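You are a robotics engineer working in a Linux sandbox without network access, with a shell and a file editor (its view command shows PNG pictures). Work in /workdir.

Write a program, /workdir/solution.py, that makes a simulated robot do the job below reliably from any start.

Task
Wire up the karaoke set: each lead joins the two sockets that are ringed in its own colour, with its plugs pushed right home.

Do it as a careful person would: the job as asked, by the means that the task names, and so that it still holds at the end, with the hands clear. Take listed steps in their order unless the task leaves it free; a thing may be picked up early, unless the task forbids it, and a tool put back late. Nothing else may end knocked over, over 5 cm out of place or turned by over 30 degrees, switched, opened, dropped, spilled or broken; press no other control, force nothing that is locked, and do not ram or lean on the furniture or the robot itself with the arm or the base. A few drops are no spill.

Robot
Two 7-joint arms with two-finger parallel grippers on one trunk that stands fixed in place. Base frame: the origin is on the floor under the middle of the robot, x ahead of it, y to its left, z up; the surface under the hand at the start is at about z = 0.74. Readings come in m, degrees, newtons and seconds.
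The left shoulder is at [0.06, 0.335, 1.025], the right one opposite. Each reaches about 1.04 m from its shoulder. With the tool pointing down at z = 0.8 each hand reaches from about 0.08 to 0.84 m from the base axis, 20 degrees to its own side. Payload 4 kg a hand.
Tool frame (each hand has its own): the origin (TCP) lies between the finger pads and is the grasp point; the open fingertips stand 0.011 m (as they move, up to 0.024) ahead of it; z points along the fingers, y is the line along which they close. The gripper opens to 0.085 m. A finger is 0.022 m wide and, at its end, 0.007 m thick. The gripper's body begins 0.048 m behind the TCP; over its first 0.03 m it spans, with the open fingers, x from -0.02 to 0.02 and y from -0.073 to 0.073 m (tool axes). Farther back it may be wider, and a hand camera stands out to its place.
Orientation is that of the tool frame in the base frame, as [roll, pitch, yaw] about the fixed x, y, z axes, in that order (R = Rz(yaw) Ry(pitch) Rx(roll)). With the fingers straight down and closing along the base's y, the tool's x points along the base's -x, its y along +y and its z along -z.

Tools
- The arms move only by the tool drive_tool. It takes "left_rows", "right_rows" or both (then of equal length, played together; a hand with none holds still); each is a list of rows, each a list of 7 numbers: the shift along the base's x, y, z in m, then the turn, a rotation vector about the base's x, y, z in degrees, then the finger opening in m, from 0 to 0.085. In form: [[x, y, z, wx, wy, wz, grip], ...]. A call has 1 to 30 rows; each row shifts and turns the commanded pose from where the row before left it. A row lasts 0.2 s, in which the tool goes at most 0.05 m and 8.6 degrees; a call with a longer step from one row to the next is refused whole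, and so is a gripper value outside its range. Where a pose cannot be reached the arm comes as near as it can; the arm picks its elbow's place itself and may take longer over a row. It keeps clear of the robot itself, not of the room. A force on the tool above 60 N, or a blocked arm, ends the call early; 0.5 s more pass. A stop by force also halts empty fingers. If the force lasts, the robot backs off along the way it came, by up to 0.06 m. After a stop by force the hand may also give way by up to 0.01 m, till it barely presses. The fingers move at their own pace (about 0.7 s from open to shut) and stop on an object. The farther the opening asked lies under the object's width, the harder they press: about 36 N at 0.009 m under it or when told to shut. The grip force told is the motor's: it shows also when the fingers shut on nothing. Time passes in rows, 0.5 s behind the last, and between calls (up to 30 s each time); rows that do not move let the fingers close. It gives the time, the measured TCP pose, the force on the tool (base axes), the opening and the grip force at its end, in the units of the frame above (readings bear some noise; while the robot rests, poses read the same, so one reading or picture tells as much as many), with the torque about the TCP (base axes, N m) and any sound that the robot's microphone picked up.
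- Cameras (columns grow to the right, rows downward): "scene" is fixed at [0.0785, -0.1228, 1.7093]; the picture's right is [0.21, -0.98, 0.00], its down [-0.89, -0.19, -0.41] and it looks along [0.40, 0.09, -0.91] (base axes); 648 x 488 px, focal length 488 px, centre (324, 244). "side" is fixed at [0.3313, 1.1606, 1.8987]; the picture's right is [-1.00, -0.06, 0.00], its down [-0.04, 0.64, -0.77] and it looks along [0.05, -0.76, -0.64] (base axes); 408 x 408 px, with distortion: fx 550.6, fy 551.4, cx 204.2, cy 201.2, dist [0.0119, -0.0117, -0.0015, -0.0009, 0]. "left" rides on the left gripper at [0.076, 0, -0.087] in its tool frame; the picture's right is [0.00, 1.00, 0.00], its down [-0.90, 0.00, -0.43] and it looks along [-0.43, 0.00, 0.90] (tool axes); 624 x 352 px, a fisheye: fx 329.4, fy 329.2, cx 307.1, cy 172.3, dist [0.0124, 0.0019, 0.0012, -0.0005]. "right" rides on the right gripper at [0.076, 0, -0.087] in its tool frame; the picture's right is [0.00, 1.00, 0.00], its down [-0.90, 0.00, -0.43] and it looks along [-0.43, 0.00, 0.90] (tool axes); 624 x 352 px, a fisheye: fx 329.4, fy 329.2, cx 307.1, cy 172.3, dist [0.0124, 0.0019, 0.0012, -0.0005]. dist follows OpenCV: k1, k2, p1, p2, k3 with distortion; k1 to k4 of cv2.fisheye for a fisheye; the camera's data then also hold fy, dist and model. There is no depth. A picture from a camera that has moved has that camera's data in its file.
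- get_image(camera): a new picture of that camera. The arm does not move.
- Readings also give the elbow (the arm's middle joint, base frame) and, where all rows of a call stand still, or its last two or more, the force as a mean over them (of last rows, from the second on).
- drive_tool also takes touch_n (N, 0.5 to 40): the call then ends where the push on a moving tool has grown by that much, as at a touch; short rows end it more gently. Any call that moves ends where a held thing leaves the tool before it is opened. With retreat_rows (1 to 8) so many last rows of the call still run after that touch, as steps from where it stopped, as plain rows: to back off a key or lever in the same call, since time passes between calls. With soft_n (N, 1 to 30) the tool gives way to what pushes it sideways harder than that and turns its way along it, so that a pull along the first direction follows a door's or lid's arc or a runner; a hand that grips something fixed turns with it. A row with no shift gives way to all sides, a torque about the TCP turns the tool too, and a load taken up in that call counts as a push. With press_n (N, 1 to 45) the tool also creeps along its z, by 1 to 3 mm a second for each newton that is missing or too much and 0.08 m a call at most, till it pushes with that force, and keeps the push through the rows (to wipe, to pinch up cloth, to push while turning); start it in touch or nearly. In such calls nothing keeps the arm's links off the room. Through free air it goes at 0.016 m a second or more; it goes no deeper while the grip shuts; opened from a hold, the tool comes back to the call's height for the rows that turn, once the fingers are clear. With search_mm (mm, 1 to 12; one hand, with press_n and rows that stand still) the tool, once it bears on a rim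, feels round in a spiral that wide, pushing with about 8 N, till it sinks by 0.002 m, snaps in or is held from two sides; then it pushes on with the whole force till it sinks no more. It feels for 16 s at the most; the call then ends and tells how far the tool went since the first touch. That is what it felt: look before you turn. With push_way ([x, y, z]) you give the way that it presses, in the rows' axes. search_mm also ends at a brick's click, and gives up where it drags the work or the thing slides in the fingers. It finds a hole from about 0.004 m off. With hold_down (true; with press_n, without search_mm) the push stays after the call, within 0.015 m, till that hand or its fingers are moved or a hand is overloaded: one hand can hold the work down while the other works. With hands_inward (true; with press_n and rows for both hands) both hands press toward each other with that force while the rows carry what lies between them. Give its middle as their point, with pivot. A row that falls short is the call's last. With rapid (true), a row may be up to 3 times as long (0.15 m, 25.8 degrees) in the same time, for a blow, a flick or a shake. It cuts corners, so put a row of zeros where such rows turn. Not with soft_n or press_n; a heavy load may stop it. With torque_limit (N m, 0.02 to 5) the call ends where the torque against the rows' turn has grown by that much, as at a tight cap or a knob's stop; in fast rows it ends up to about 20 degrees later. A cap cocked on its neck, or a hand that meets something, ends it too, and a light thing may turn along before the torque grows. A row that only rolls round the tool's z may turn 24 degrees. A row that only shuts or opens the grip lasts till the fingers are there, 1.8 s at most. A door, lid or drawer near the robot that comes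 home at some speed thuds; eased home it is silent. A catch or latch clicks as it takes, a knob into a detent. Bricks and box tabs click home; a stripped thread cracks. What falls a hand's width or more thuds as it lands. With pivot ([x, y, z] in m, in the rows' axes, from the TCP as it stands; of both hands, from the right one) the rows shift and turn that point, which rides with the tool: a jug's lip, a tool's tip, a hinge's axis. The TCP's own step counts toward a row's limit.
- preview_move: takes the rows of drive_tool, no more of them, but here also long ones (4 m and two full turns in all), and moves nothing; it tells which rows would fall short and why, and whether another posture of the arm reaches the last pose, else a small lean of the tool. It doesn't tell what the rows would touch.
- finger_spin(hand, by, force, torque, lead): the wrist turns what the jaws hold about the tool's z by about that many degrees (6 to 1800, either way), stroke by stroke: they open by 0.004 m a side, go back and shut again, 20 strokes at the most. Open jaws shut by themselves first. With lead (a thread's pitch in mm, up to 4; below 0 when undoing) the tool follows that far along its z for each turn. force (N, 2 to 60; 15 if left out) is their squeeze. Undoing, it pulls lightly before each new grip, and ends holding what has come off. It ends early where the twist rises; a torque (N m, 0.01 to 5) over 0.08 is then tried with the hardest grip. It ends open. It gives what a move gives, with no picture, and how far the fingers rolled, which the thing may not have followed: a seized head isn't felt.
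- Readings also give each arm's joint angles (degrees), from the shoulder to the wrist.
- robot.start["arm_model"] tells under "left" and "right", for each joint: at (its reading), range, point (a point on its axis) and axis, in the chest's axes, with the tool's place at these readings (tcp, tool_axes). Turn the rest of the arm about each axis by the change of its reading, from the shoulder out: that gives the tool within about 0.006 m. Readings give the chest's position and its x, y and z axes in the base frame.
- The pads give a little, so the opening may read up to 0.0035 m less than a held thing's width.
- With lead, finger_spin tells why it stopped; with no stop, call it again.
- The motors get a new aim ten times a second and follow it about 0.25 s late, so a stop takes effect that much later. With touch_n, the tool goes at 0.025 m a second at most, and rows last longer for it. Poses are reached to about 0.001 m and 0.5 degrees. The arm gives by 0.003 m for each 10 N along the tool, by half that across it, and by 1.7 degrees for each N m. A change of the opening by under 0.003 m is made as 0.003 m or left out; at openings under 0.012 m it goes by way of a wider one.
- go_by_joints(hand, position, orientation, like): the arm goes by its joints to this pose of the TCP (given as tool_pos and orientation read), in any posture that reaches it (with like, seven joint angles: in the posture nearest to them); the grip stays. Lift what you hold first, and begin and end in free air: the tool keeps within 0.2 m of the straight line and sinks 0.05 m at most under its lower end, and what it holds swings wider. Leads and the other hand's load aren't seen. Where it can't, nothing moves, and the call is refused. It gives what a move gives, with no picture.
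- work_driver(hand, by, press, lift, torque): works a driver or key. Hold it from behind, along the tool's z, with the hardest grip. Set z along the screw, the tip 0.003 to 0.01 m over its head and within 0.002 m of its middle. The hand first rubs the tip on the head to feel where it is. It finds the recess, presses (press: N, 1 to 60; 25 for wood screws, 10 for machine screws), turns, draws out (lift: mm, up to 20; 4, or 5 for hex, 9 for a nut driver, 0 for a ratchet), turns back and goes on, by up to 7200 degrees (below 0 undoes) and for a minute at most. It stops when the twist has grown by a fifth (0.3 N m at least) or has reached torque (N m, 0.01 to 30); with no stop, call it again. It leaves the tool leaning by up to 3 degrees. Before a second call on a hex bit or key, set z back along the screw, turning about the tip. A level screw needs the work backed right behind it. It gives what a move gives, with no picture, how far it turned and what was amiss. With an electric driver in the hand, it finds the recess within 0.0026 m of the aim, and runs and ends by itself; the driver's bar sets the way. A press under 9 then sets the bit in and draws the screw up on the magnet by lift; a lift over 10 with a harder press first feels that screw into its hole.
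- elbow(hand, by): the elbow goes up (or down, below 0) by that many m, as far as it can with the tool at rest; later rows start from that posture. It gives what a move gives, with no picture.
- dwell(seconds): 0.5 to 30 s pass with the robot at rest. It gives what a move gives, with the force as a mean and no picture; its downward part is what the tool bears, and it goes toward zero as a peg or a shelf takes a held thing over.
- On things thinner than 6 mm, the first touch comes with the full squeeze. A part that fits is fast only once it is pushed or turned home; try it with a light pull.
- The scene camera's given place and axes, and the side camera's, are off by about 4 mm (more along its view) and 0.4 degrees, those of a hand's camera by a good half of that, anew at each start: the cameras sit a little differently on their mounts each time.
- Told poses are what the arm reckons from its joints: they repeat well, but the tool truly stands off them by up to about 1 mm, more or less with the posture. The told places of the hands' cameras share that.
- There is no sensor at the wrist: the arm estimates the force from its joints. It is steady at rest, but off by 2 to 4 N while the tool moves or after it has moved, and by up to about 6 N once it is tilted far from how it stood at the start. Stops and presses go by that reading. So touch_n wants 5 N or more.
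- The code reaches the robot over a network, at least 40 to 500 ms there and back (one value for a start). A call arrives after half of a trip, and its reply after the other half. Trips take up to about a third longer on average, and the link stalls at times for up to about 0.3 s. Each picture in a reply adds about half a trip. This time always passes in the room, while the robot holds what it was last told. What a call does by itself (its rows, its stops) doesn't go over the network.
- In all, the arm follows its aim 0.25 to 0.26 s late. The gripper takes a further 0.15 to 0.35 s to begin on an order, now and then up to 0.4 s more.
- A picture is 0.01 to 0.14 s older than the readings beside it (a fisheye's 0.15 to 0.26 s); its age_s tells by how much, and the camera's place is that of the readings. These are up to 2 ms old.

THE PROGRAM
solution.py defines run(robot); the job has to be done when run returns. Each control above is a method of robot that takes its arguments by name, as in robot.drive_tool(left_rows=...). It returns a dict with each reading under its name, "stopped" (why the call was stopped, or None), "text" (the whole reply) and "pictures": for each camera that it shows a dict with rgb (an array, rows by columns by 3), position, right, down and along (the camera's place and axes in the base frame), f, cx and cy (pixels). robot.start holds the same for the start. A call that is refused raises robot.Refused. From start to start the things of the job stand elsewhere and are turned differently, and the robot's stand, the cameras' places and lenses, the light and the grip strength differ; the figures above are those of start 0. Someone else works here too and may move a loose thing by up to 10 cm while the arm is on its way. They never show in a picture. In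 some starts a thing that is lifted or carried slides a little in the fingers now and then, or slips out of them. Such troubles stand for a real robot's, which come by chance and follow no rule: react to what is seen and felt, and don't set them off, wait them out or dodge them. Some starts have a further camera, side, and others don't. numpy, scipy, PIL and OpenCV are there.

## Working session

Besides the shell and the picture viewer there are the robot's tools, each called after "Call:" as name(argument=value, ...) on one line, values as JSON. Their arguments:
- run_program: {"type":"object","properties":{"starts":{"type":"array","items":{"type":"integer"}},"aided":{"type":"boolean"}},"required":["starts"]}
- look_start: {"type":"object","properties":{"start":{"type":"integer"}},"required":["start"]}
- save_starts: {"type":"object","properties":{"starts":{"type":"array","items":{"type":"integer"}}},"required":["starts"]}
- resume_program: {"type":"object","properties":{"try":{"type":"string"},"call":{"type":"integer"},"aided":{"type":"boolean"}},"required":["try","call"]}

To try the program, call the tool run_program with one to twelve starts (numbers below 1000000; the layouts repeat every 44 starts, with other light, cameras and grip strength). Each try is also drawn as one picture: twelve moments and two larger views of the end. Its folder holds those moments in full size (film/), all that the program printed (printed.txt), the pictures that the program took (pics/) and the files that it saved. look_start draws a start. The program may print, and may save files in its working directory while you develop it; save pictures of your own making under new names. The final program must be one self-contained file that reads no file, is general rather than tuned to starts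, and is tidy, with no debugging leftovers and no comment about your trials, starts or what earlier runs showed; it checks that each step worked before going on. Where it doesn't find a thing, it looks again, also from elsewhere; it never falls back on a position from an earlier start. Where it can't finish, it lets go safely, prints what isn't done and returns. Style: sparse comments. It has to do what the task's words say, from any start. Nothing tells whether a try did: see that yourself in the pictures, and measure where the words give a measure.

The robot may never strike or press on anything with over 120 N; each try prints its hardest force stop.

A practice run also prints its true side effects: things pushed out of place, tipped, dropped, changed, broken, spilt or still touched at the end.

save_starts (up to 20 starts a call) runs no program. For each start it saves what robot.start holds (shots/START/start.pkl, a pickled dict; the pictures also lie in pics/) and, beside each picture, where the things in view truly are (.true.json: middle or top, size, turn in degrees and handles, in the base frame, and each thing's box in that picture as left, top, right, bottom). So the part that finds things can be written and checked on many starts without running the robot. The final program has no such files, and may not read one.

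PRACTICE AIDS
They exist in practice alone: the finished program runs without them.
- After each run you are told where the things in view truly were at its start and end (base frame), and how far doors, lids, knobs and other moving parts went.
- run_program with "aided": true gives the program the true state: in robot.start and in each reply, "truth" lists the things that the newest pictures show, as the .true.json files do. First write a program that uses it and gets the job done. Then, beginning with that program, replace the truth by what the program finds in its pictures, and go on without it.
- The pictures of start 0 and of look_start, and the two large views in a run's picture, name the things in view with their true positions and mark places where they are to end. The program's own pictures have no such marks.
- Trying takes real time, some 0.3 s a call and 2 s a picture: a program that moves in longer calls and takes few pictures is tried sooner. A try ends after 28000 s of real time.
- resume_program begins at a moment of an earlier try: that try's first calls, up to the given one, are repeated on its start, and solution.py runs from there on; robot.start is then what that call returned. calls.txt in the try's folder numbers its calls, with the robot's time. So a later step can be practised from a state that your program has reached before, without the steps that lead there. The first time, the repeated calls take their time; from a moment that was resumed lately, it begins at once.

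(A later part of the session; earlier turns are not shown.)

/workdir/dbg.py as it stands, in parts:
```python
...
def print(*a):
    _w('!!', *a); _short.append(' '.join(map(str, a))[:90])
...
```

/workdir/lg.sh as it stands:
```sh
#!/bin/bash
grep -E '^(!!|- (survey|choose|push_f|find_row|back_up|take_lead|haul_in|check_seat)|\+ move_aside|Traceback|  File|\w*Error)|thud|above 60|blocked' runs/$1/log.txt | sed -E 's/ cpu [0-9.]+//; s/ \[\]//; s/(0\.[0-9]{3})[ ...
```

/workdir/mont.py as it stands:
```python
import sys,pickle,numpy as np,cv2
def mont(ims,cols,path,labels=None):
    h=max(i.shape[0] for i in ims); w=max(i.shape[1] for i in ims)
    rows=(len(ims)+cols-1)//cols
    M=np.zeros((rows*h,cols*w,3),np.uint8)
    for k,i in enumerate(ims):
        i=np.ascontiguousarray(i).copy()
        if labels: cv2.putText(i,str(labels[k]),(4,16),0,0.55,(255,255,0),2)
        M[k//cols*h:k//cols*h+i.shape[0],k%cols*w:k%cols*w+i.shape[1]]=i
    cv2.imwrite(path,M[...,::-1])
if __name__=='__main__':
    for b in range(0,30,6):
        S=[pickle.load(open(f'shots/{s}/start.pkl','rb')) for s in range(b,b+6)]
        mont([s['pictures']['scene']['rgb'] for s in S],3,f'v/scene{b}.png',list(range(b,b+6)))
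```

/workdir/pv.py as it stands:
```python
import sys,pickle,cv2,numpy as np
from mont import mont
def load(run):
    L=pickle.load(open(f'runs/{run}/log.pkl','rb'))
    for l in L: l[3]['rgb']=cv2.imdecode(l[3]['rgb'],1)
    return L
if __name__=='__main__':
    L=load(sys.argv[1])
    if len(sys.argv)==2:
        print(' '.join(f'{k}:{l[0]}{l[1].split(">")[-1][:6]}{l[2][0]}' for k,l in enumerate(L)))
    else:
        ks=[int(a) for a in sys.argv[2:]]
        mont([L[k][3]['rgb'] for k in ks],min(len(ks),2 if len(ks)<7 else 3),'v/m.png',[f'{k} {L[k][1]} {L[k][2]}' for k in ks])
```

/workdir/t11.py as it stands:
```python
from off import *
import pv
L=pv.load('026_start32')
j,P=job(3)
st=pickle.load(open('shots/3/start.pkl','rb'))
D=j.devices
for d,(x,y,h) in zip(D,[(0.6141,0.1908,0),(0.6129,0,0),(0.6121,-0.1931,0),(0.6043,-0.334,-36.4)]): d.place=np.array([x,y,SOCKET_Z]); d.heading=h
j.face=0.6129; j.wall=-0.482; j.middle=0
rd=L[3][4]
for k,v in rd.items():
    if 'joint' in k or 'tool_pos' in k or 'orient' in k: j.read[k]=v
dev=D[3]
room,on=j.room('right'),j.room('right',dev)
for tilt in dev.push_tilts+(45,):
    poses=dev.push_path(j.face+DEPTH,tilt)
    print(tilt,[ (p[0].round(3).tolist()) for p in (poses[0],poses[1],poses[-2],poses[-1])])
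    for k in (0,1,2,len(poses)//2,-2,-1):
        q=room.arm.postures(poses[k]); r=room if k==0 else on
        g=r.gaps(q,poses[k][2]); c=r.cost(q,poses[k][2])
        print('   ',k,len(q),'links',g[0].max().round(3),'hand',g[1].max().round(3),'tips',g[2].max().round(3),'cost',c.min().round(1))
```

```bash
cd /workdir && python t11.py; ./lg.sh 026_start32 | head -40; grep -n 'back_up' runs/026_start36/log.txt | cut -c1-220 | head -70
```

```text
35 [[0.545, -0.3, 0.822], [0.565, -0.315, 0.782], [0.596, -0.421, 0.782], [0.596, -0.421, 0.782]]
    0 61 links 0.109 hand 0.039 tips 0.041 cost 0.1
    1 60 links 0.091 hand 0.027 tips 0.023 cost 0.1
    2 60 links 0.08 hand 0.016 tips 0.022 cost 0.1
    8 60 links 0.082 hand 0.041 tips 0.023 cost 0.0
    -2 62 links 0.001 hand -0.006 tips 0.023 cost inf
    -1 62 links 0.001 hand -0.006 tips 0.023 cost inf
30 [[0.546, -0.3, 0.822], [0.566, -0.315, 0.782], [0.597, -0.421, 0.782], [0.597, -0.421, 0.782]]
    0 62 links 0.097 hand 0.031 tips 0.04 cost 0.2
    1 62 links 0.079 hand 0.024 tips 0.023 cost 0.2
    2 62 links 0.068 hand 0.013 tips 0.021 cost 0.3
    8 62 links 0.079 hand 0.039 tips 0.023 cost 0.0
    -2 62 links 0.001 hand -0.006 tips 0.023 cost inf
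    -1 62 links 0.001 hand -0.006 tips 0.023 cost inf
40 [[0.544, -0.3, 0.822], [0.564, -0.314, 0.782], [0.595, -0.421, 0.782], [0.595, -0.421, 0.782]]
    0 60 links 0.122 hand 0.048 tips 0.041 cost 0.0
    1 60 links 0.103 hand 0.03 tips 0.023 cost 0.0
    2 60 links 0.091 hand 0.019 tips 0.022 cost 0.0
    8 60 links 0.084 hand 0.042 tips 0.023 cost 0.0
    -2 60 links 0.001 hand -0.006 tips 0.023 cost inf
    -1 60 links 0.001 hand -0.006 tips 0.023 cost inf
25 [[0.547, -0.301, 0.822], [0.567, -0.315, 0.782], [0.599, -0.421, 0.782], [0.599, -0.421, 0.782]]
    0 61 links 0.084 hand 0.025 tips 0.04 cost 0.1
    1 61 links 0.067 hand 0.02 tips 0.023 cost 0.5
    2 61 links 0.057 hand 0.01 tips 0.021 cost 1.1
    8 62 links 0.075 hand 0.037 tips 0.023 cost 0.6
    -2 61 links 0.001 hand -0.006 tips 0.023 cost inf
    -1 61 links 0.001 hand -0.006 tips 0.023 cost inf
45 [[0.543, -0.299, 0.821], [0.563, -0.314, 0.781], [0.595, -0.421, 0.781], [0.595, -0.421, 0.781]]
    0 59 links 0.133 hand 0.05 tips 0.041 cost 0.0
    1 60 links 0.114 hand 0.033 tips 0.023 cost 0.0
    2 59 links 0.101 hand 0.022 tips 0.022 cost 0.0
    8 59 links 0.086 hand 0.043 tips 0.023 cost 0.0
    -2 59 links 0.001 hand -0.006 tips 0.023 cost inf
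    -1 59 links 0.001 hand -0.006 tips 0.023 cost inf
- find_row None ('[<screen [.614, .190] h-.5> <player [.612, .000] h-.9> <speaker [.612, -.193] h.1> <microphone [.606, -.333] h-36.6>]', 'wall', np.float64(-.482), 'edge
!! the left arm finds no free way
!! the left arm finds no free way
!! the left arm finds no free way
!! the left arm finds no free way
- survey [<y[.508, .146] h-123 s.81> <y[.555, .117] h-122 s.77> <w[.403, .069] h-102 s.80> <w[.349, .079] h-103 s.79> <red[.382, -.101] h126 s.85> <red[.335, -.129] h125 
- choose [right 45 <b@microphone [.604, -.334]> 0]  
- check_seat -.000 [<b@microphone [.602, -.336]>]  
- push_from_behind False [<b@microphone [.602, -.336]>]  
- check_seat -.005 [<b@microphone [.602, -.336]>]  
- push_from_behind False [<b@microphone [.602, -.336]>]  
- check_seat None [<b@microphone [.602, -.336]>]  
!! the plug missed the b socket of the microphone
- survey [<y[.508, .146] h-123 s.80> <y[.555, .118] h-122 s.78> <w[.403, .069] h-103 s.80> <w[.349, .079] h-103 s.79> <red[.335, -.133] h125 s.79> <red[.379, -.105] h133 
- choose [right 35 <b@microphone [.602, -.336]> 0]  
!! the b socket of the microphone is not where it was
- survey [<y[.508, .146] h-123 s.80> <y[.555, .117] h-122 s.77> <w[.403, .069] h-103 s.79> <w[.349, .078] h-103 s.79> <red[.336, -.132] h125 s.84> <red[.379, -.108] h120 
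- choose [right 35 <b@microphone [.602, -.336]> 0]  
!! the b socket of the microphone is not where it was
- survey [<y[.509, .145] h-122 s.78> <y[.555, .117] h-123 s.78> <w[.402, .068] h-103 s.77> <w[.349, .078] h-103 s.73> <red[.375, -.116] h113 s.86> <red[.337, -.136] h122 
- choose [right 35 <b@microphone [.602, -.336]> 0]  
!! the b socket of the microphone is not where it was
- survey [<y[.509, .146] h-122 s.78> <y[.556, .117] h-122 s.76> <w[.35, .079] h-103 s.79> <w[.403, .069] h-103 s.77> <red[.373, -.120] h113 s.83> <red[.343, -.146] h116 s
- choose [right 35 <b@microphone [.602, -.336]> 0]  
!! the b socket of the microphone is not where it was
- survey [<y[.508, .147] h-123 s.77> <y[.555, .118] h-122 s.77> <w[.403, .069] h-103 s.79> <w[.348, .079] h-103 s.78> <red[.370, -.117] h127 s.83> <red[.342, -.146] h118 
- choose [right 35 <b@microphone [.602, -.336]> 0]  
!! the b socket of the microphone is not where it was
- survey [<y[.508, .146] h-122 s.77> <y[.555, .118] h-122 s.76> <w[.402, .069] h-103 s.79> <w[.348, .079] h-102 s.79> <red[.342, -.146] h118 s.83> <red[.372, -.121] h121 
- choose [right 35 <b@microphone [.602, -.336]> 0]  
!! the b socket of the microphone is not where it was
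- survey [<y[.509, .147] h-122 s.79> <y[.555, .118] h-123 s.79> <w[.349, .079] h-103 s.78> <w[.403, .069] h-103 s.76> <red[.373, -.129] h115 s.83> <red[.345, -.153] h116 
- choose [right 35 <b@microphone [.602, -.336]> 0]  
!! the b socket of the microphone is not where it was
- survey [<y[.508, .147] h-123 s.80> <y[.555, .118] h-122 s.78> <w[.403, .07] h-102 s.82> <w[.349, .079] h-103 s.79> <red[.372, -.131] h116 s.84> <red[.345, -.155] h115 s
- choose [right 35 <b@microphone [.602, -.336]> 0]  
!! the b socket of the microphone is not where it was
- survey [<y[.508, .147] h-122 s.80> <y[.555, .118] h-122 s.77> <w[.349, .080] h-102 s.83> <w[.403, .069] h-102 s.79> <red[.371, -.130] h121 s.85> <red[.345, -.155] h115 
- choose [right 35 <b@microphone [.602, -.336]> 0]  
!! the b socket of the microphone is not where it was
9:+ back_up [<speaker [0.5732, -0.1932] h1.4>]
10:7 back_up r go t 46.8 [0.3843, -0.2597, 1.0436] [169.1, -12.1, 0.0] F [2.5, 1.2, -0.9] g 0.0851 0.1 ([-74, -6, -91, 109, 9, 63, -22], 3.3)  
11:8 back_up r go t 51.3 [0.5091, -0.0079, 1.0272] [-131.8, -22.2, -24.3] F [3.9, 2.9, 1.2] g 0.0851 0.1 ([-16, 20, -53, 120, -27, -4, -15], 6.7)  
12:9 back_up r go t 55.5 [0.4907, -0.1631, 0.8537] [-180.0, -60.6, -19.7] F [3.8, 4.0, -1.3] g 0.0851 0.1 ([44, 47, -15, 132, -76, -70, 5], 1.4)  
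13:10 back_up PIC 2 right
16:11 back_up r go t 58.3 [0.5001, -0.1448, 0.8806] [-171.5, -56.7, -12.5] F [4.7, 3.5, -0.6] g 0.0851 0.1 ([36, 38, -15, 140, -55, -62, 3], 1.1)  
17:12 back_up r go t 60.1 [0.5097, -0.1963, 0.8207] [-179.9, -44.9, 0.4] F [3.3, 3.0, 0.4] g 0.0851 0.0 ([17, 40, -17, 140, -38, -50, 12], 1.8)  
18:13 back_up r dr t 62.2 [0.5097, -0.1958, 0.8208] [-179.8, -44.9, 0.4] F [3.2, 3.1, 0.3] g 0.0452 0.0   
19:14 back_up r dr t 63.5 [0.5346, -0.1945, 0.7801] [179.8, -45.0, 1.0] F [2.9, 3.8, 0.7] g 0.0452 0.1   
20:15 back_up r dr t 65.3 [0.5555, -0.1917, 0.7819] [-179.8, -44.8, 0.2] F [-2.6, 2.7, 2.1] g 0.0456 1.0   
21:16 back_up r dr t 67.9 [0.5854, -0.1917, 0.7817] [-180.0, -44.6, -0.1] F [2.8, 3.2, 0.3] g 0.0452 0.0  stopped in row 9 (right hand): the force on the tool changed by as much as was asked; the commanded pose now lies 
22:17 back_up r dr t 69.6 [0.545, -0.1919, 0.8321] [179.6, -45.0, 0.2] F [3.5, 2.7, -1.0] g 0.0452 0.2   
23:18 back_up r go t 72.5 [0.5232, -0.1621, 0.8532] [179.6, -60.5, -19.4] F [3.4, 4.3, -1.3] g 0.0452 0.3 ([44, 46, -9, 128, -74, -65, 9], 0.7)  
24:19 back_up r dr t 74.5 [0.5222, -0.1615, 0.8531] [179.5, -60.4, -19.4] F [2.8, 4.4, -1.3] g 0.0851 0.0   
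25:20 back_up PIC 3 right
28:- back_up None [<speaker [0.6104, -0.1927] h0.0>] cpu 1.0  
32:+ back_up [<screen [0.5841, 0.1997] h4.4>]
33:24 back_up l go t 89.8 [0.4872, -0.0727, 0.95] [146.3, -20.6, 11.5] F [0.1, -1.8, -0.5] g 0.0851 0.1 ([35, 24, -6, 110, -31, 9, -16], 2.4)  
34:25 back_up l go t 94.2 [0.5013, 0.1698, 0.8538] [180.0, -60.6, 20.0] F [-1.8, -1.2, 2.9] g 0.0851 0.1 ([54, 46, 1, 132, -74, -59, 2], 1.2)  
35:26 back_up PIC 4 left
38:27 back_up l go t 97.0 [0.5212, 0.1445, 0.8867] [-161.4, -50.1, -19.3] F [0.0, -2.4, 1.0] g 0.0851 0.1 ([48, 32, 6, 135, -55, -42, 26], 0.3)  
39:28 back_up l go t 98.9 [0.5271, 0.1937, 0.8136] [179.7, -40.2, 2.4] F [0.1, -1.9, 1.2] g 0.0851 0.0 ([28, 37, 1, 134, -36, -32, 8], 1.6)  
40:29 back_up l dr t 100.1 [0.5524, 0.1961, 0.7731] [-179.8, -39.7, 2.1] F [-1.2, -2.2, 1.5] g 0.0851 0.0   
41:30 back_up l dr t 102.1 [0.5783, 0.2041, 0.7735] [-180.0, -39.8, 0.7] F [-3.2, -1.1, 0.2] g 0.0851 0.1   
42:31 back_up l dr t 104.5 [0.5952, 0.2036, 0.7737] [179.9, -39.6, 0.1] F [-2.9, -0.7, 2.4] g 0.0851 0.0  stopped in row 8 (left hand): the force on the tool changed by as much as was asked; the commanded pose now lies o
43:32 back_up l dr t 106.1 [0.5556, 0.2037, 0.8241] [-180.0, -40.3, 0.0] F [-0.7, -2.2, 1.6] g 0.0851 0.2   
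44:33 back_up l go t 108.6 [0.5379, 0.2035, 0.865] [-179.9, -52.4, 0.0] F [0.5, -2.0, 1.5] g 0.0851 0.1 ([14, 38, -20, 140, -38, -56, 15], 0.3)  
45:34 back_up PIC 5 left
48:- back_up None [<screen [0.6097, 0.2035] h0.0>] cpu 0.9  
51:+ back_up [<microphone [0.602, -0.3371] h-16.2>]
52:37 back_up r go t 124.2 [0.5376, -0.3369, 0.8748] [-180.0, -44.2, 0.1] F [3.2, 3.3, -1.0] g 0.0851 0.0 ([7, 26, 12, 140, 12, -31, -11], 1.1)  
53:38 back_up PIC 6 right
56:39 back_up r go t 126.5 [0.5388, -0.3225, 0.8225] [-179.8, -35.2, -8.4] F [2.7, 3.5, -0.1] g 0.0851 0.1 ([22, 34, 22, 134, 9, -20, -25], 1.9)  
57:40 back_up r dr t 128.4 [0.5384, -0.3229, 0.8223] [-179.8, -35.2, -8.7] F [2.4, 3.5, -0.3] g 0.0426 0.0   
58:41 back_up r dr t 129.6 [0.5631, -0.3302, 0.7815] [179.8, -34.6, -8.5] F [2.5, 2.7, 0.1] g 0.0426 0.1   
59:42 back_up r dr t 133.4 [0.5889, -0.3838, 0.7824] [-179.9, -35.1, 0.0] F [0.2, 1.2, 0.8] g 0.0429 0.6   
60:43 back_up r dr t 135.0 [0.5885, -0.3831, 0.7826] [-180.0, -34.5, 0.0] F [-0.9, 2.3, 3.1] g 0.0323 0.1  stopped in row 4 (right hand): the force on the tool changed by as much as was asked; the commanded pose now lies
61:44 back_up r dr t 136.6 [0.5495, -0.3835, 0.8326] [-179.9, -35.2, 0.4] F [3.2, 2.6, 0.2] g 0.0426 0.0   
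62:45 back_up r go t 138.7 [0.5434, -0.383, 0.8751] [-179.7, -44.5, -0.2] F [3.3, 2.7, -0.3] g 0.0426 0.1 ([-13, 27, -1, 138, 16, -30, -6], 0.8)  
63:46 back_up r dr t 140.7 [0.5436, -0.383, 0.8749] [-179.7, -44.5, -0.2] F [3.2, 2.6, -0.4] g 0.0851 0.1   
64:47 back_up PIC 7 right
67:- back_up None [<microphone [0.6099, -0.3733] h0.0>] cpu 0.7  
```

```bash
cd /workdir && ls runs/025_start36; sed -n 1,34p runs/025_start36/calls.txt | cut -c1-260; cat runs/025_start36/printed.txt; for r in runs/02[346]_*; do grep -h -A1 'back_up . dr' $r/log.txt 2>/dev/null | grep 'force on the tool changed' | awk -v r=$r '{print r, $0}' | cut -c1-130; done | head -70
```

```text
calls.txt
film
film.png
pics
printed.txt
solution.py
1 15.1 s go_by_joints
2 15.4 s get_image
3 31.7 s go_by_joints
4 32.0 s get_image
5 39.5 s go_by_joints
6 45.3 s go_by_joints
7 47.7 s go_by_joints
8 51.9 s go_by_joints
9 56.1 s go_by_joints
10 56.3 s get_image
11 58.8 s go_by_joints
12 60.7 s go_by_joints
13 62.8 s drive_tool
14 64.1 s drive_tool
15 65.9 s drive_tool
16 67.6 s drive_tool
17 69.1 s drive_tool
18 72.0 s go_by_joints
19 74.0 s drive_tool
20 74.3 s get_image
21 80.7 s go_by_joints
22 83.7 s go_by_joints
23 88.4 s go_by_joints
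24 92.7 s go_by_joints
25 92.9 s get_image
26 95.6 s go_by_joints
27 97.4 s go_by_joints
28 98.5 s drive_tool
29 100.7 s drive_tool
30 103.0 s drive_tool
31 104.6 s drive_tool
32 107.3 s go_by_joints
33 107.5 s get_image
34 112.0 s go_by_joints
the fingers came down on something
Not done: the blue socket of the speaker has its plug only part way in.
runs/023_start10 15 back_up r dr t 56.6 [0.6889, -0.4109, 0.7819] [179.5, -34.0, -0.3] F [-2.6, 0.3, 2.2] g 0.042 0.1  stopped in 
runs/023_start10 28 back_up l dr t 89.8 [0.6951, 0.1456, 0.7737] [-179.7, -39.8, -0.6] F [-3.3, 0.0, 4.3] g 0.0851 0.2  stopped in
runs/023_start10 39 back_up r dr t 116.5 [0.6864, -0.2456, 0.7794] [179.9, -54.3, 0.2] F [-5.5, 1.0, 3.8] g 0.042 0.0  stopped in 
runs/023_start14 14 back_up r dr t 47.5 [0.59, -0.4502, 0.7832] [-179.8, -34.7, -0.1] F [-4.0, 1.6, 2.4] g 0.0424 0.6  stopped in 
runs/023_start14 27 back_up r dr t 80.7 [0.5885, -0.2995, 0.7806] [-179.9, -44.6, -0.1] F [-1.4, 0.0, 1.0] g 0.0448 0.7  stopped i
runs/023_start14 41 back_up l dr t 114.5 [0.5962, 0.1125, 0.7728] [-180.0, -39.7, 0.1] F [-1.0, -1.0, 2.5] g 0.0853 0.6  stopped i
runs/023_start16 14 back_up l dr t 52.1 [0.6885, -0.1002, 0.7816] [-180.0, -39.8, 0.2] F [-4.2, 1.2, 0.0] g 0.0454 0.4  stopped in
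runs/023_start16 27 back_up l dr t 83.7 [0.6953, 0.0912, 0.7742] [179.6, -39.7, 0.2] F [-2.0, -1.1, 0.6] g 0.0848 0.9  stopped in 
runs/023_start16 40 back_up r dr t 117.8 [0.6905, -0.4346, 0.78] [-179.7, -33.5, -0.4] F [0.8, 2.0, 2.4] g 0.0515 0.2  stopped in 
runs/023_start20 14 back_up r dr t 52.3 [0.6389, -0.3538, 0.7829] [-180.0, -34.4, 0.0] F [-4.4, 0.6, 1.7] g 0.0324 0.3  stopped in
runs/023_start22 14 back_up r dr t 52.4 [0.5886, -0.3987, 0.7833] [179.9, -34.4, -0.3] F [-4.8, 1.0, 3.3] g 0.0329 0.3  stopped in
runs/023_start22 27 back_up l dr t 81.1 [0.5889, -0.0516, 0.7808] [-179.8, -39.6, -0.1] F [-4.7, 1.3, 2.4] g 0.0451 0.1  stopped i
runs/023_start22 40 back_up l dr t 109.7 [0.5955, 0.1406, 0.7729] [-179.8, -39.6, 0.0] F [-4.3, -0.5, 2.5] g 0.0851 0.1  stopped i
runs/023_start25 13 back_up l dr t 52.8 [0.6457, 0.2313, 0.7723] [-180.0, -39.7, 0.2] F [-3.8, 3.8, 1.7] g 0.0855 1.0  stopped in 
runs/023_start25 26 back_up r dr t 82.9 [0.6392, -0.367, 0.7825] [179.9, -34.5, -0.2] F [-1.4, 0.9, 2.4] g 0.0424 0.3  stopped in 
runs/023_start25 39 back_up r dr t 112.1 [0.6362, -0.197, 0.779] [179.8, -54.5, 0.2] F [-4.7, -0.8, 4.4] g 0.0352 0.9  stopped in 
runs/023_start28 15 back_up r dr t 53.5 [0.688, -0.3417, 0.7813] [-179.9, -34.5, -0.2] F [-3.9, 3.6, 2.9] g 0.0385 0.9  stopped in
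runs/023_start28 27 back_up r dr t 85.0 [0.6855, -0.1912, 0.7801] [179.9, -55.0, 0.1] F [-5.3, 2.5, 5.9] g 0.0418 0.6  stopped in 
runs/023_start29 15 back_up r dr t 54.7 [0.638, -0.3733, 0.7821] [179.8, -33.9, -0.7] F [-5.3, 0.4, 1.6] g 0.0328 0.9  stopped in 
runs/023_start29 29 back_up r dr t 87.9 [0.6364, -0.1927, 0.7794] [-179.8, -54.6, 0.0] F [-5.3, -0.2, 0.3] g 0.0416 0.2  stopped i
runs/023_start7 15 back_up r dr t 60.2 [0.6393, -0.374, 0.7809] [179.5, -34.0, -0.3] F [-3.2, -0.3, 3.3] g 0.0324 0.9  stopped in 
runs/023_start7 28 back_up l dr t 91.7 [0.6455, 0.1967, 0.7731] [180.0, -39.6, 0.0] F [-5.3, 0.9, 1.6] g 0.0852 0.2  stopped in ro
runs/023_start7 41 back_up r dr t 120.3 [0.6364, -0.1994, 0.7796] [179.5, -54.7, 0.2] F [-5.1, -0.4, 5.7] g 0.0356 1.3  stopped in
runs/024_start59 14 back_up l dr t 52.0 [0.6456, 0.1914, 0.7731] [-179.6, -39.7, -0.4] F [-3.3, 0.2, 1.8] g 0.0852 0.1  stopped in
runs/024_start61 14 back_up l dr t 53.1 [0.6449, 0.2066, 0.7718] [179.7, -39.4, 0.2] F [-3.5, 0.9, 0.7] g 0.085 0.2  stopped in ro
runs/024_start61 26 back_up r dr t 83.5 [0.6388, -0.3517, 0.7823] [179.8, -34.5, 0.0] F [-4.7, 3.3, 3.0] g 0.0324 0.3  stopped in 
runs/024_start62 14 back_up l dr t 52.5 [0.6958, 0.1445, 0.7739] [-179.9, -39.7, 0.1] F [-4.3, -0.4, 1.8] g 0.0852 0.1  stopped in
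runs/024_start62 26 back_up l dr t 82.1 [0.6886, -0.0465, 0.7825] [-179.5, -39.7, -0.2] F [-3.5, -1.3, 2.0] g 0.0415 0.4  stopped 
runs/024_start63 14 back_up r dr t 51.5 [0.6388, -0.4404, 0.7832] [-179.7, -34.4, -0.2] F [-3.8, 1.4, 3.8] g 0.0327 1.1  stopped i
runs/024_start63 27 back_up r dr t 82.1 [0.6367, -0.2957, 0.7787] [179.8, -54.9, 0.1] F [-0.4, 2.7, 1.1] g 0.0421 0.1  stopped in 
runs/024_start65 15 back_up l dr t 52.1 [0.6456, 0.0966, 0.7735] [179.8, -40.0, 0.1] F [2.1, -1.9, -0.8] g 0.0852 0.5  stopped in 
runs/024_start65 28 back_up r dr t 81.9 [0.6388, -0.4396, 0.7822] [-179.9, -34.0, -0.1] F [-3.1, 1.5, 3.8] g 0.0324 0.3  stopped i
runs/024_start67 15 back_up r dr t 56.4 [0.6399, -0.3631, 0.7826] [179.9, -34.3, -0.1] F [-3.4, -1.9, 4.4] g 0.042 0.2  stopped in
runs/024_start68 14 back_up r dr t 50.5 [0.6849, -0.2471, 0.779] [179.8, -54.6, 0.2] F [-5.2, 1.7, 1.7] g 0.0356 1.3  stopped in r
runs/024_start68 27 back_up l dr t 81.1 [0.6961, 0.1495, 0.7723] [179.8, -39.4, 0.1] F [-1.1, -2.2, 2.3] g 0.0851 0.4  stopped in 
runs/024_start70 13 back_up r dr t 54.9 [0.6358, -0.1895, 0.7802] [-179.8, -54.4, -0.1] F [-0.7, 1.6, 3.1] g 0.0356 0.3  stopped i
runs/024_start71 14 back_up l dr t 54.5 [0.6457, 0.1962, 0.7732] [179.5, -39.7, 0.4] F [-4.5, 0.8, -0.1] g 0.0852 0.1  stopped in 
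runs/024_start71 26 back_up r dr t 86.0 [0.6393, -0.3372, 0.7819] [-179.9, -34.5, -0.1] F [-4.4, 0.7, -1.1] g 0.042 0.4  stopped i
runs/026_start36 16 back_up r dr t 67.9 [0.5854, -0.1917, 0.7817] [-180.0, -44.6, -0.1] F [2.8, 3.2, 0.3] g 0.0452 0.0  stopped in
runs/026_start36 31 back_up l dr t 104.5 [0.5952, 0.2036, 0.7737] [179.9, -39.6, 0.1] F [-2.9, -0.7, 2.4] g 0.0851 0.0  stopped in
runs/026_start36 43 back_up r dr t 135.0 [0.5885, -0.3831, 0.7826] [-180.0, -34.5, 0.0] F [-0.9, 2.3, 3.1] g 0.0323 0.1  stopped i
```

```bash
cd /workdir && cat pv.py; grep -nE 'PIC|^(!!|- choose|- check_seat|\+ move_aside)' runs/026_start32/log.txt | awk -F: '{print $2 $3}' | sed -n '/^6[0-9][0-9] /,$p' | cut -c1-150 | head -50
```

```text
import sys,pickle,cv2,numpy as np
from mont import mont
def load(run):
    L=pickle.load(open(f'runs/{run}/log.pkl','rb'))
    for l in L: l[3]['rgb']=cv2.imdecode(l[3]['rgb'],1)
    return L
if __name__=='__main__':
    L=load(sys.argv[1])
    if len(sys.argv)==2:
        print(' '.join(f'{k}:{l[0]}{l[1].split(">")[-1][:6]}{l[2][0]}' for k,l in enumerate(L)))
    else:
        ks=[int(a) for a in sys.argv[2:]]
        mont([L[k][3]['rgb'] for k in ks],min(len(ks),2 if len(ks)<7 else 3),'v/m.png',[f'{k} {L[k][1]} {L[k][2]}' for k in ks])
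611 survey PIC 120 left
612 survey PIC 121 right
+ move_aside [<blue [0.4512, -0.203] h7 s0.57>]
615 move_aside>take_lead PIC 122 right
629 survey PIC 123 left
630 survey PIC 124 right
+ move_aside [<blue [0.4656, -0.2519] h16 s0.52>]
632 move_aside>take_lead PIC 125 right
646 survey PIC 126 left
647 survey PIC 127 right
- choose [right 25 <blue@microphone [0.6029, -0.3362]> 24] [] cpu 0.3  
649 pick>find_again PIC 128 right
654 pick PIC 129 right
658 plug_in PIC 130 right
!! the blue socket of the microphone is not where it was
669 survey PIC 131 left
670 survey PIC 132 right
- choose [left 52 <blue@speaker [0.6135, -0.2528]> 12] [] cpu 0.5  
673 pick>find_again PIC 133 left
678 pick PIC 134 left
682 plug_in PIC 135 left
703 plug_in>check_seat PIC 136 left
- check_seat 0.0044 [<blue@speaker [0.6145, -0.2475]>] cpu 0.0  
725 plug_in>check_seat PIC 137 left
- check_seat 0.0054 [<blue@speaker [0.6145, -0.2475]>] cpu 0.0  
743 plug_in>check_seat PIC 138 left
- check_seat 0.0056 [<blue@speaker [0.6145, -0.2475]>] cpu 0.0  
764 plug_in>check_seat PIC 139 left
- check_seat 0.0055 [<blue@speaker [0.6145, -0.2475]>] cpu 0.0  
786 plug_in>check_seat PIC 140 left
- check_seat 0.0054 [<blue@speaker [0.6145, -0.2475]>] cpu 0.0  
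790 survey PIC 141 left
791 survey PIC 142 right
!! no loose blue plug is in sight
792 survey PIC 143 left
793 survey PIC 144 right
!! no loose blue plug is in sight
794 survey PIC 145 left
795 survey PIC 146 right
797 haul_in>take_lead PIC 147 right
!! the fingers missed the blue lead
807 survey PIC 148 left
808 survey PIC 149 right
!! no loose blue plug is in sight
811 survey PIC 150 left
812 survey PIC 151 right
!! no loose blue plug is in sight
815 survey PIC 152 left
816 survey PIC 153 right
818 haul_in>take_lead PIC 154 right
```

```bash
cd /workdir && python pv.py 026_start32 133 134 135 136
```

```text
(no output)
```

View /workdir/v/m.png

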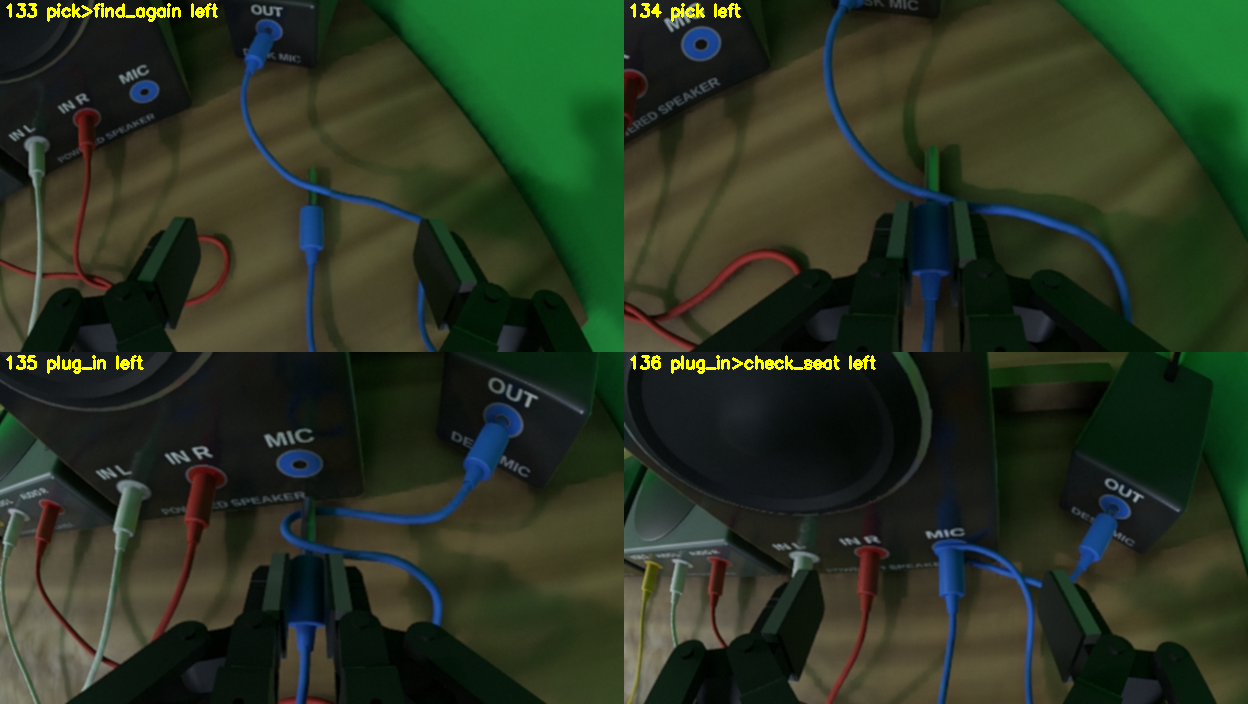

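```bash
cd /workdir && cat > t12.py <<'E'
import re,glob,numpy as np
rows=[]
for f in sorted(glob.glob('runs/02[3-6]_*/log.txt')):
    cur=None
    for l in open(f):
        if l.startswith('+ push_from_behind'):
            m=re.search(r'<(\w+)@(\w+) \[([-\d.]+), ([-\d.]+)\]>',l); cur=[f[5:-8],m[1],m[2],float(m[3])]; seq=[]
        elif cur and 'push_from_behind>push' in l and ' dr ' in l:
            m=re.search(r't [\d.]+ \[([^]]*)\] \[([^]]*)\] F \[([^]]*)\] g ([\d.]+)',l)
            p=eval(m[1]);o=eval(m[2]);F=eval(m[3]);seq.append((p[0],o[1],F[0],float(m[4])))
        elif cur and l.startswith('- push_from_behind'):
            if seq:
                s=np.array(seq); k=s[:,0].argmax(); t=np.radians(abs(s[k,1]))
                left=cur[3]-0.028-(s[k,0]+0.011*np.cos(t)+0.024*np.sin(t))
                rows.append((cur[0],cur[1],cur[2],l.split()[2],round(left*1000,1),round(s[:,2].min(),0),round(s[0,3]*1000,1),round(s[:,3].max()*1000,1)))
            cur=None
a=np.array([r[4:] for r in rows],float)
print(len(rows)); print(np.percentile(a,[0,5,50,95,100],axis=0))
for r in rows:
    if r[3]!='True' or r[4]<-4.5 or r[7]>8: print(*r)
E
python t12.py
```

```text
35
[[-19.4  -43.     2.9    2.9 ]
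 [ -6.89 -37.3    4.79   5.28]
 [  5.3  -20.     6.8    6.8 ]
 [  7.51  -8.8    7.32   7.32]
 [ 10.    -1.     7.7    7.7 ]]
023_start14 red player False 6.8 -30.0 6.4 6.4
026_start32 blue microphone False -19.4 -6.0 6.8 6.8
026_start32 blue microphone False -17.6 -1.0 2.9 2.9
026_start32 blue speaker False 5.7 -38.0 6.8 7.2
026_start32 blue speaker False 10.0 -26.0 2.9 3.6
026_start32 blue speaker False 8.0 -35.0 6.5 6.8
026_start32 blue speaker False 5.6 -37.0 5.6 6.5
```

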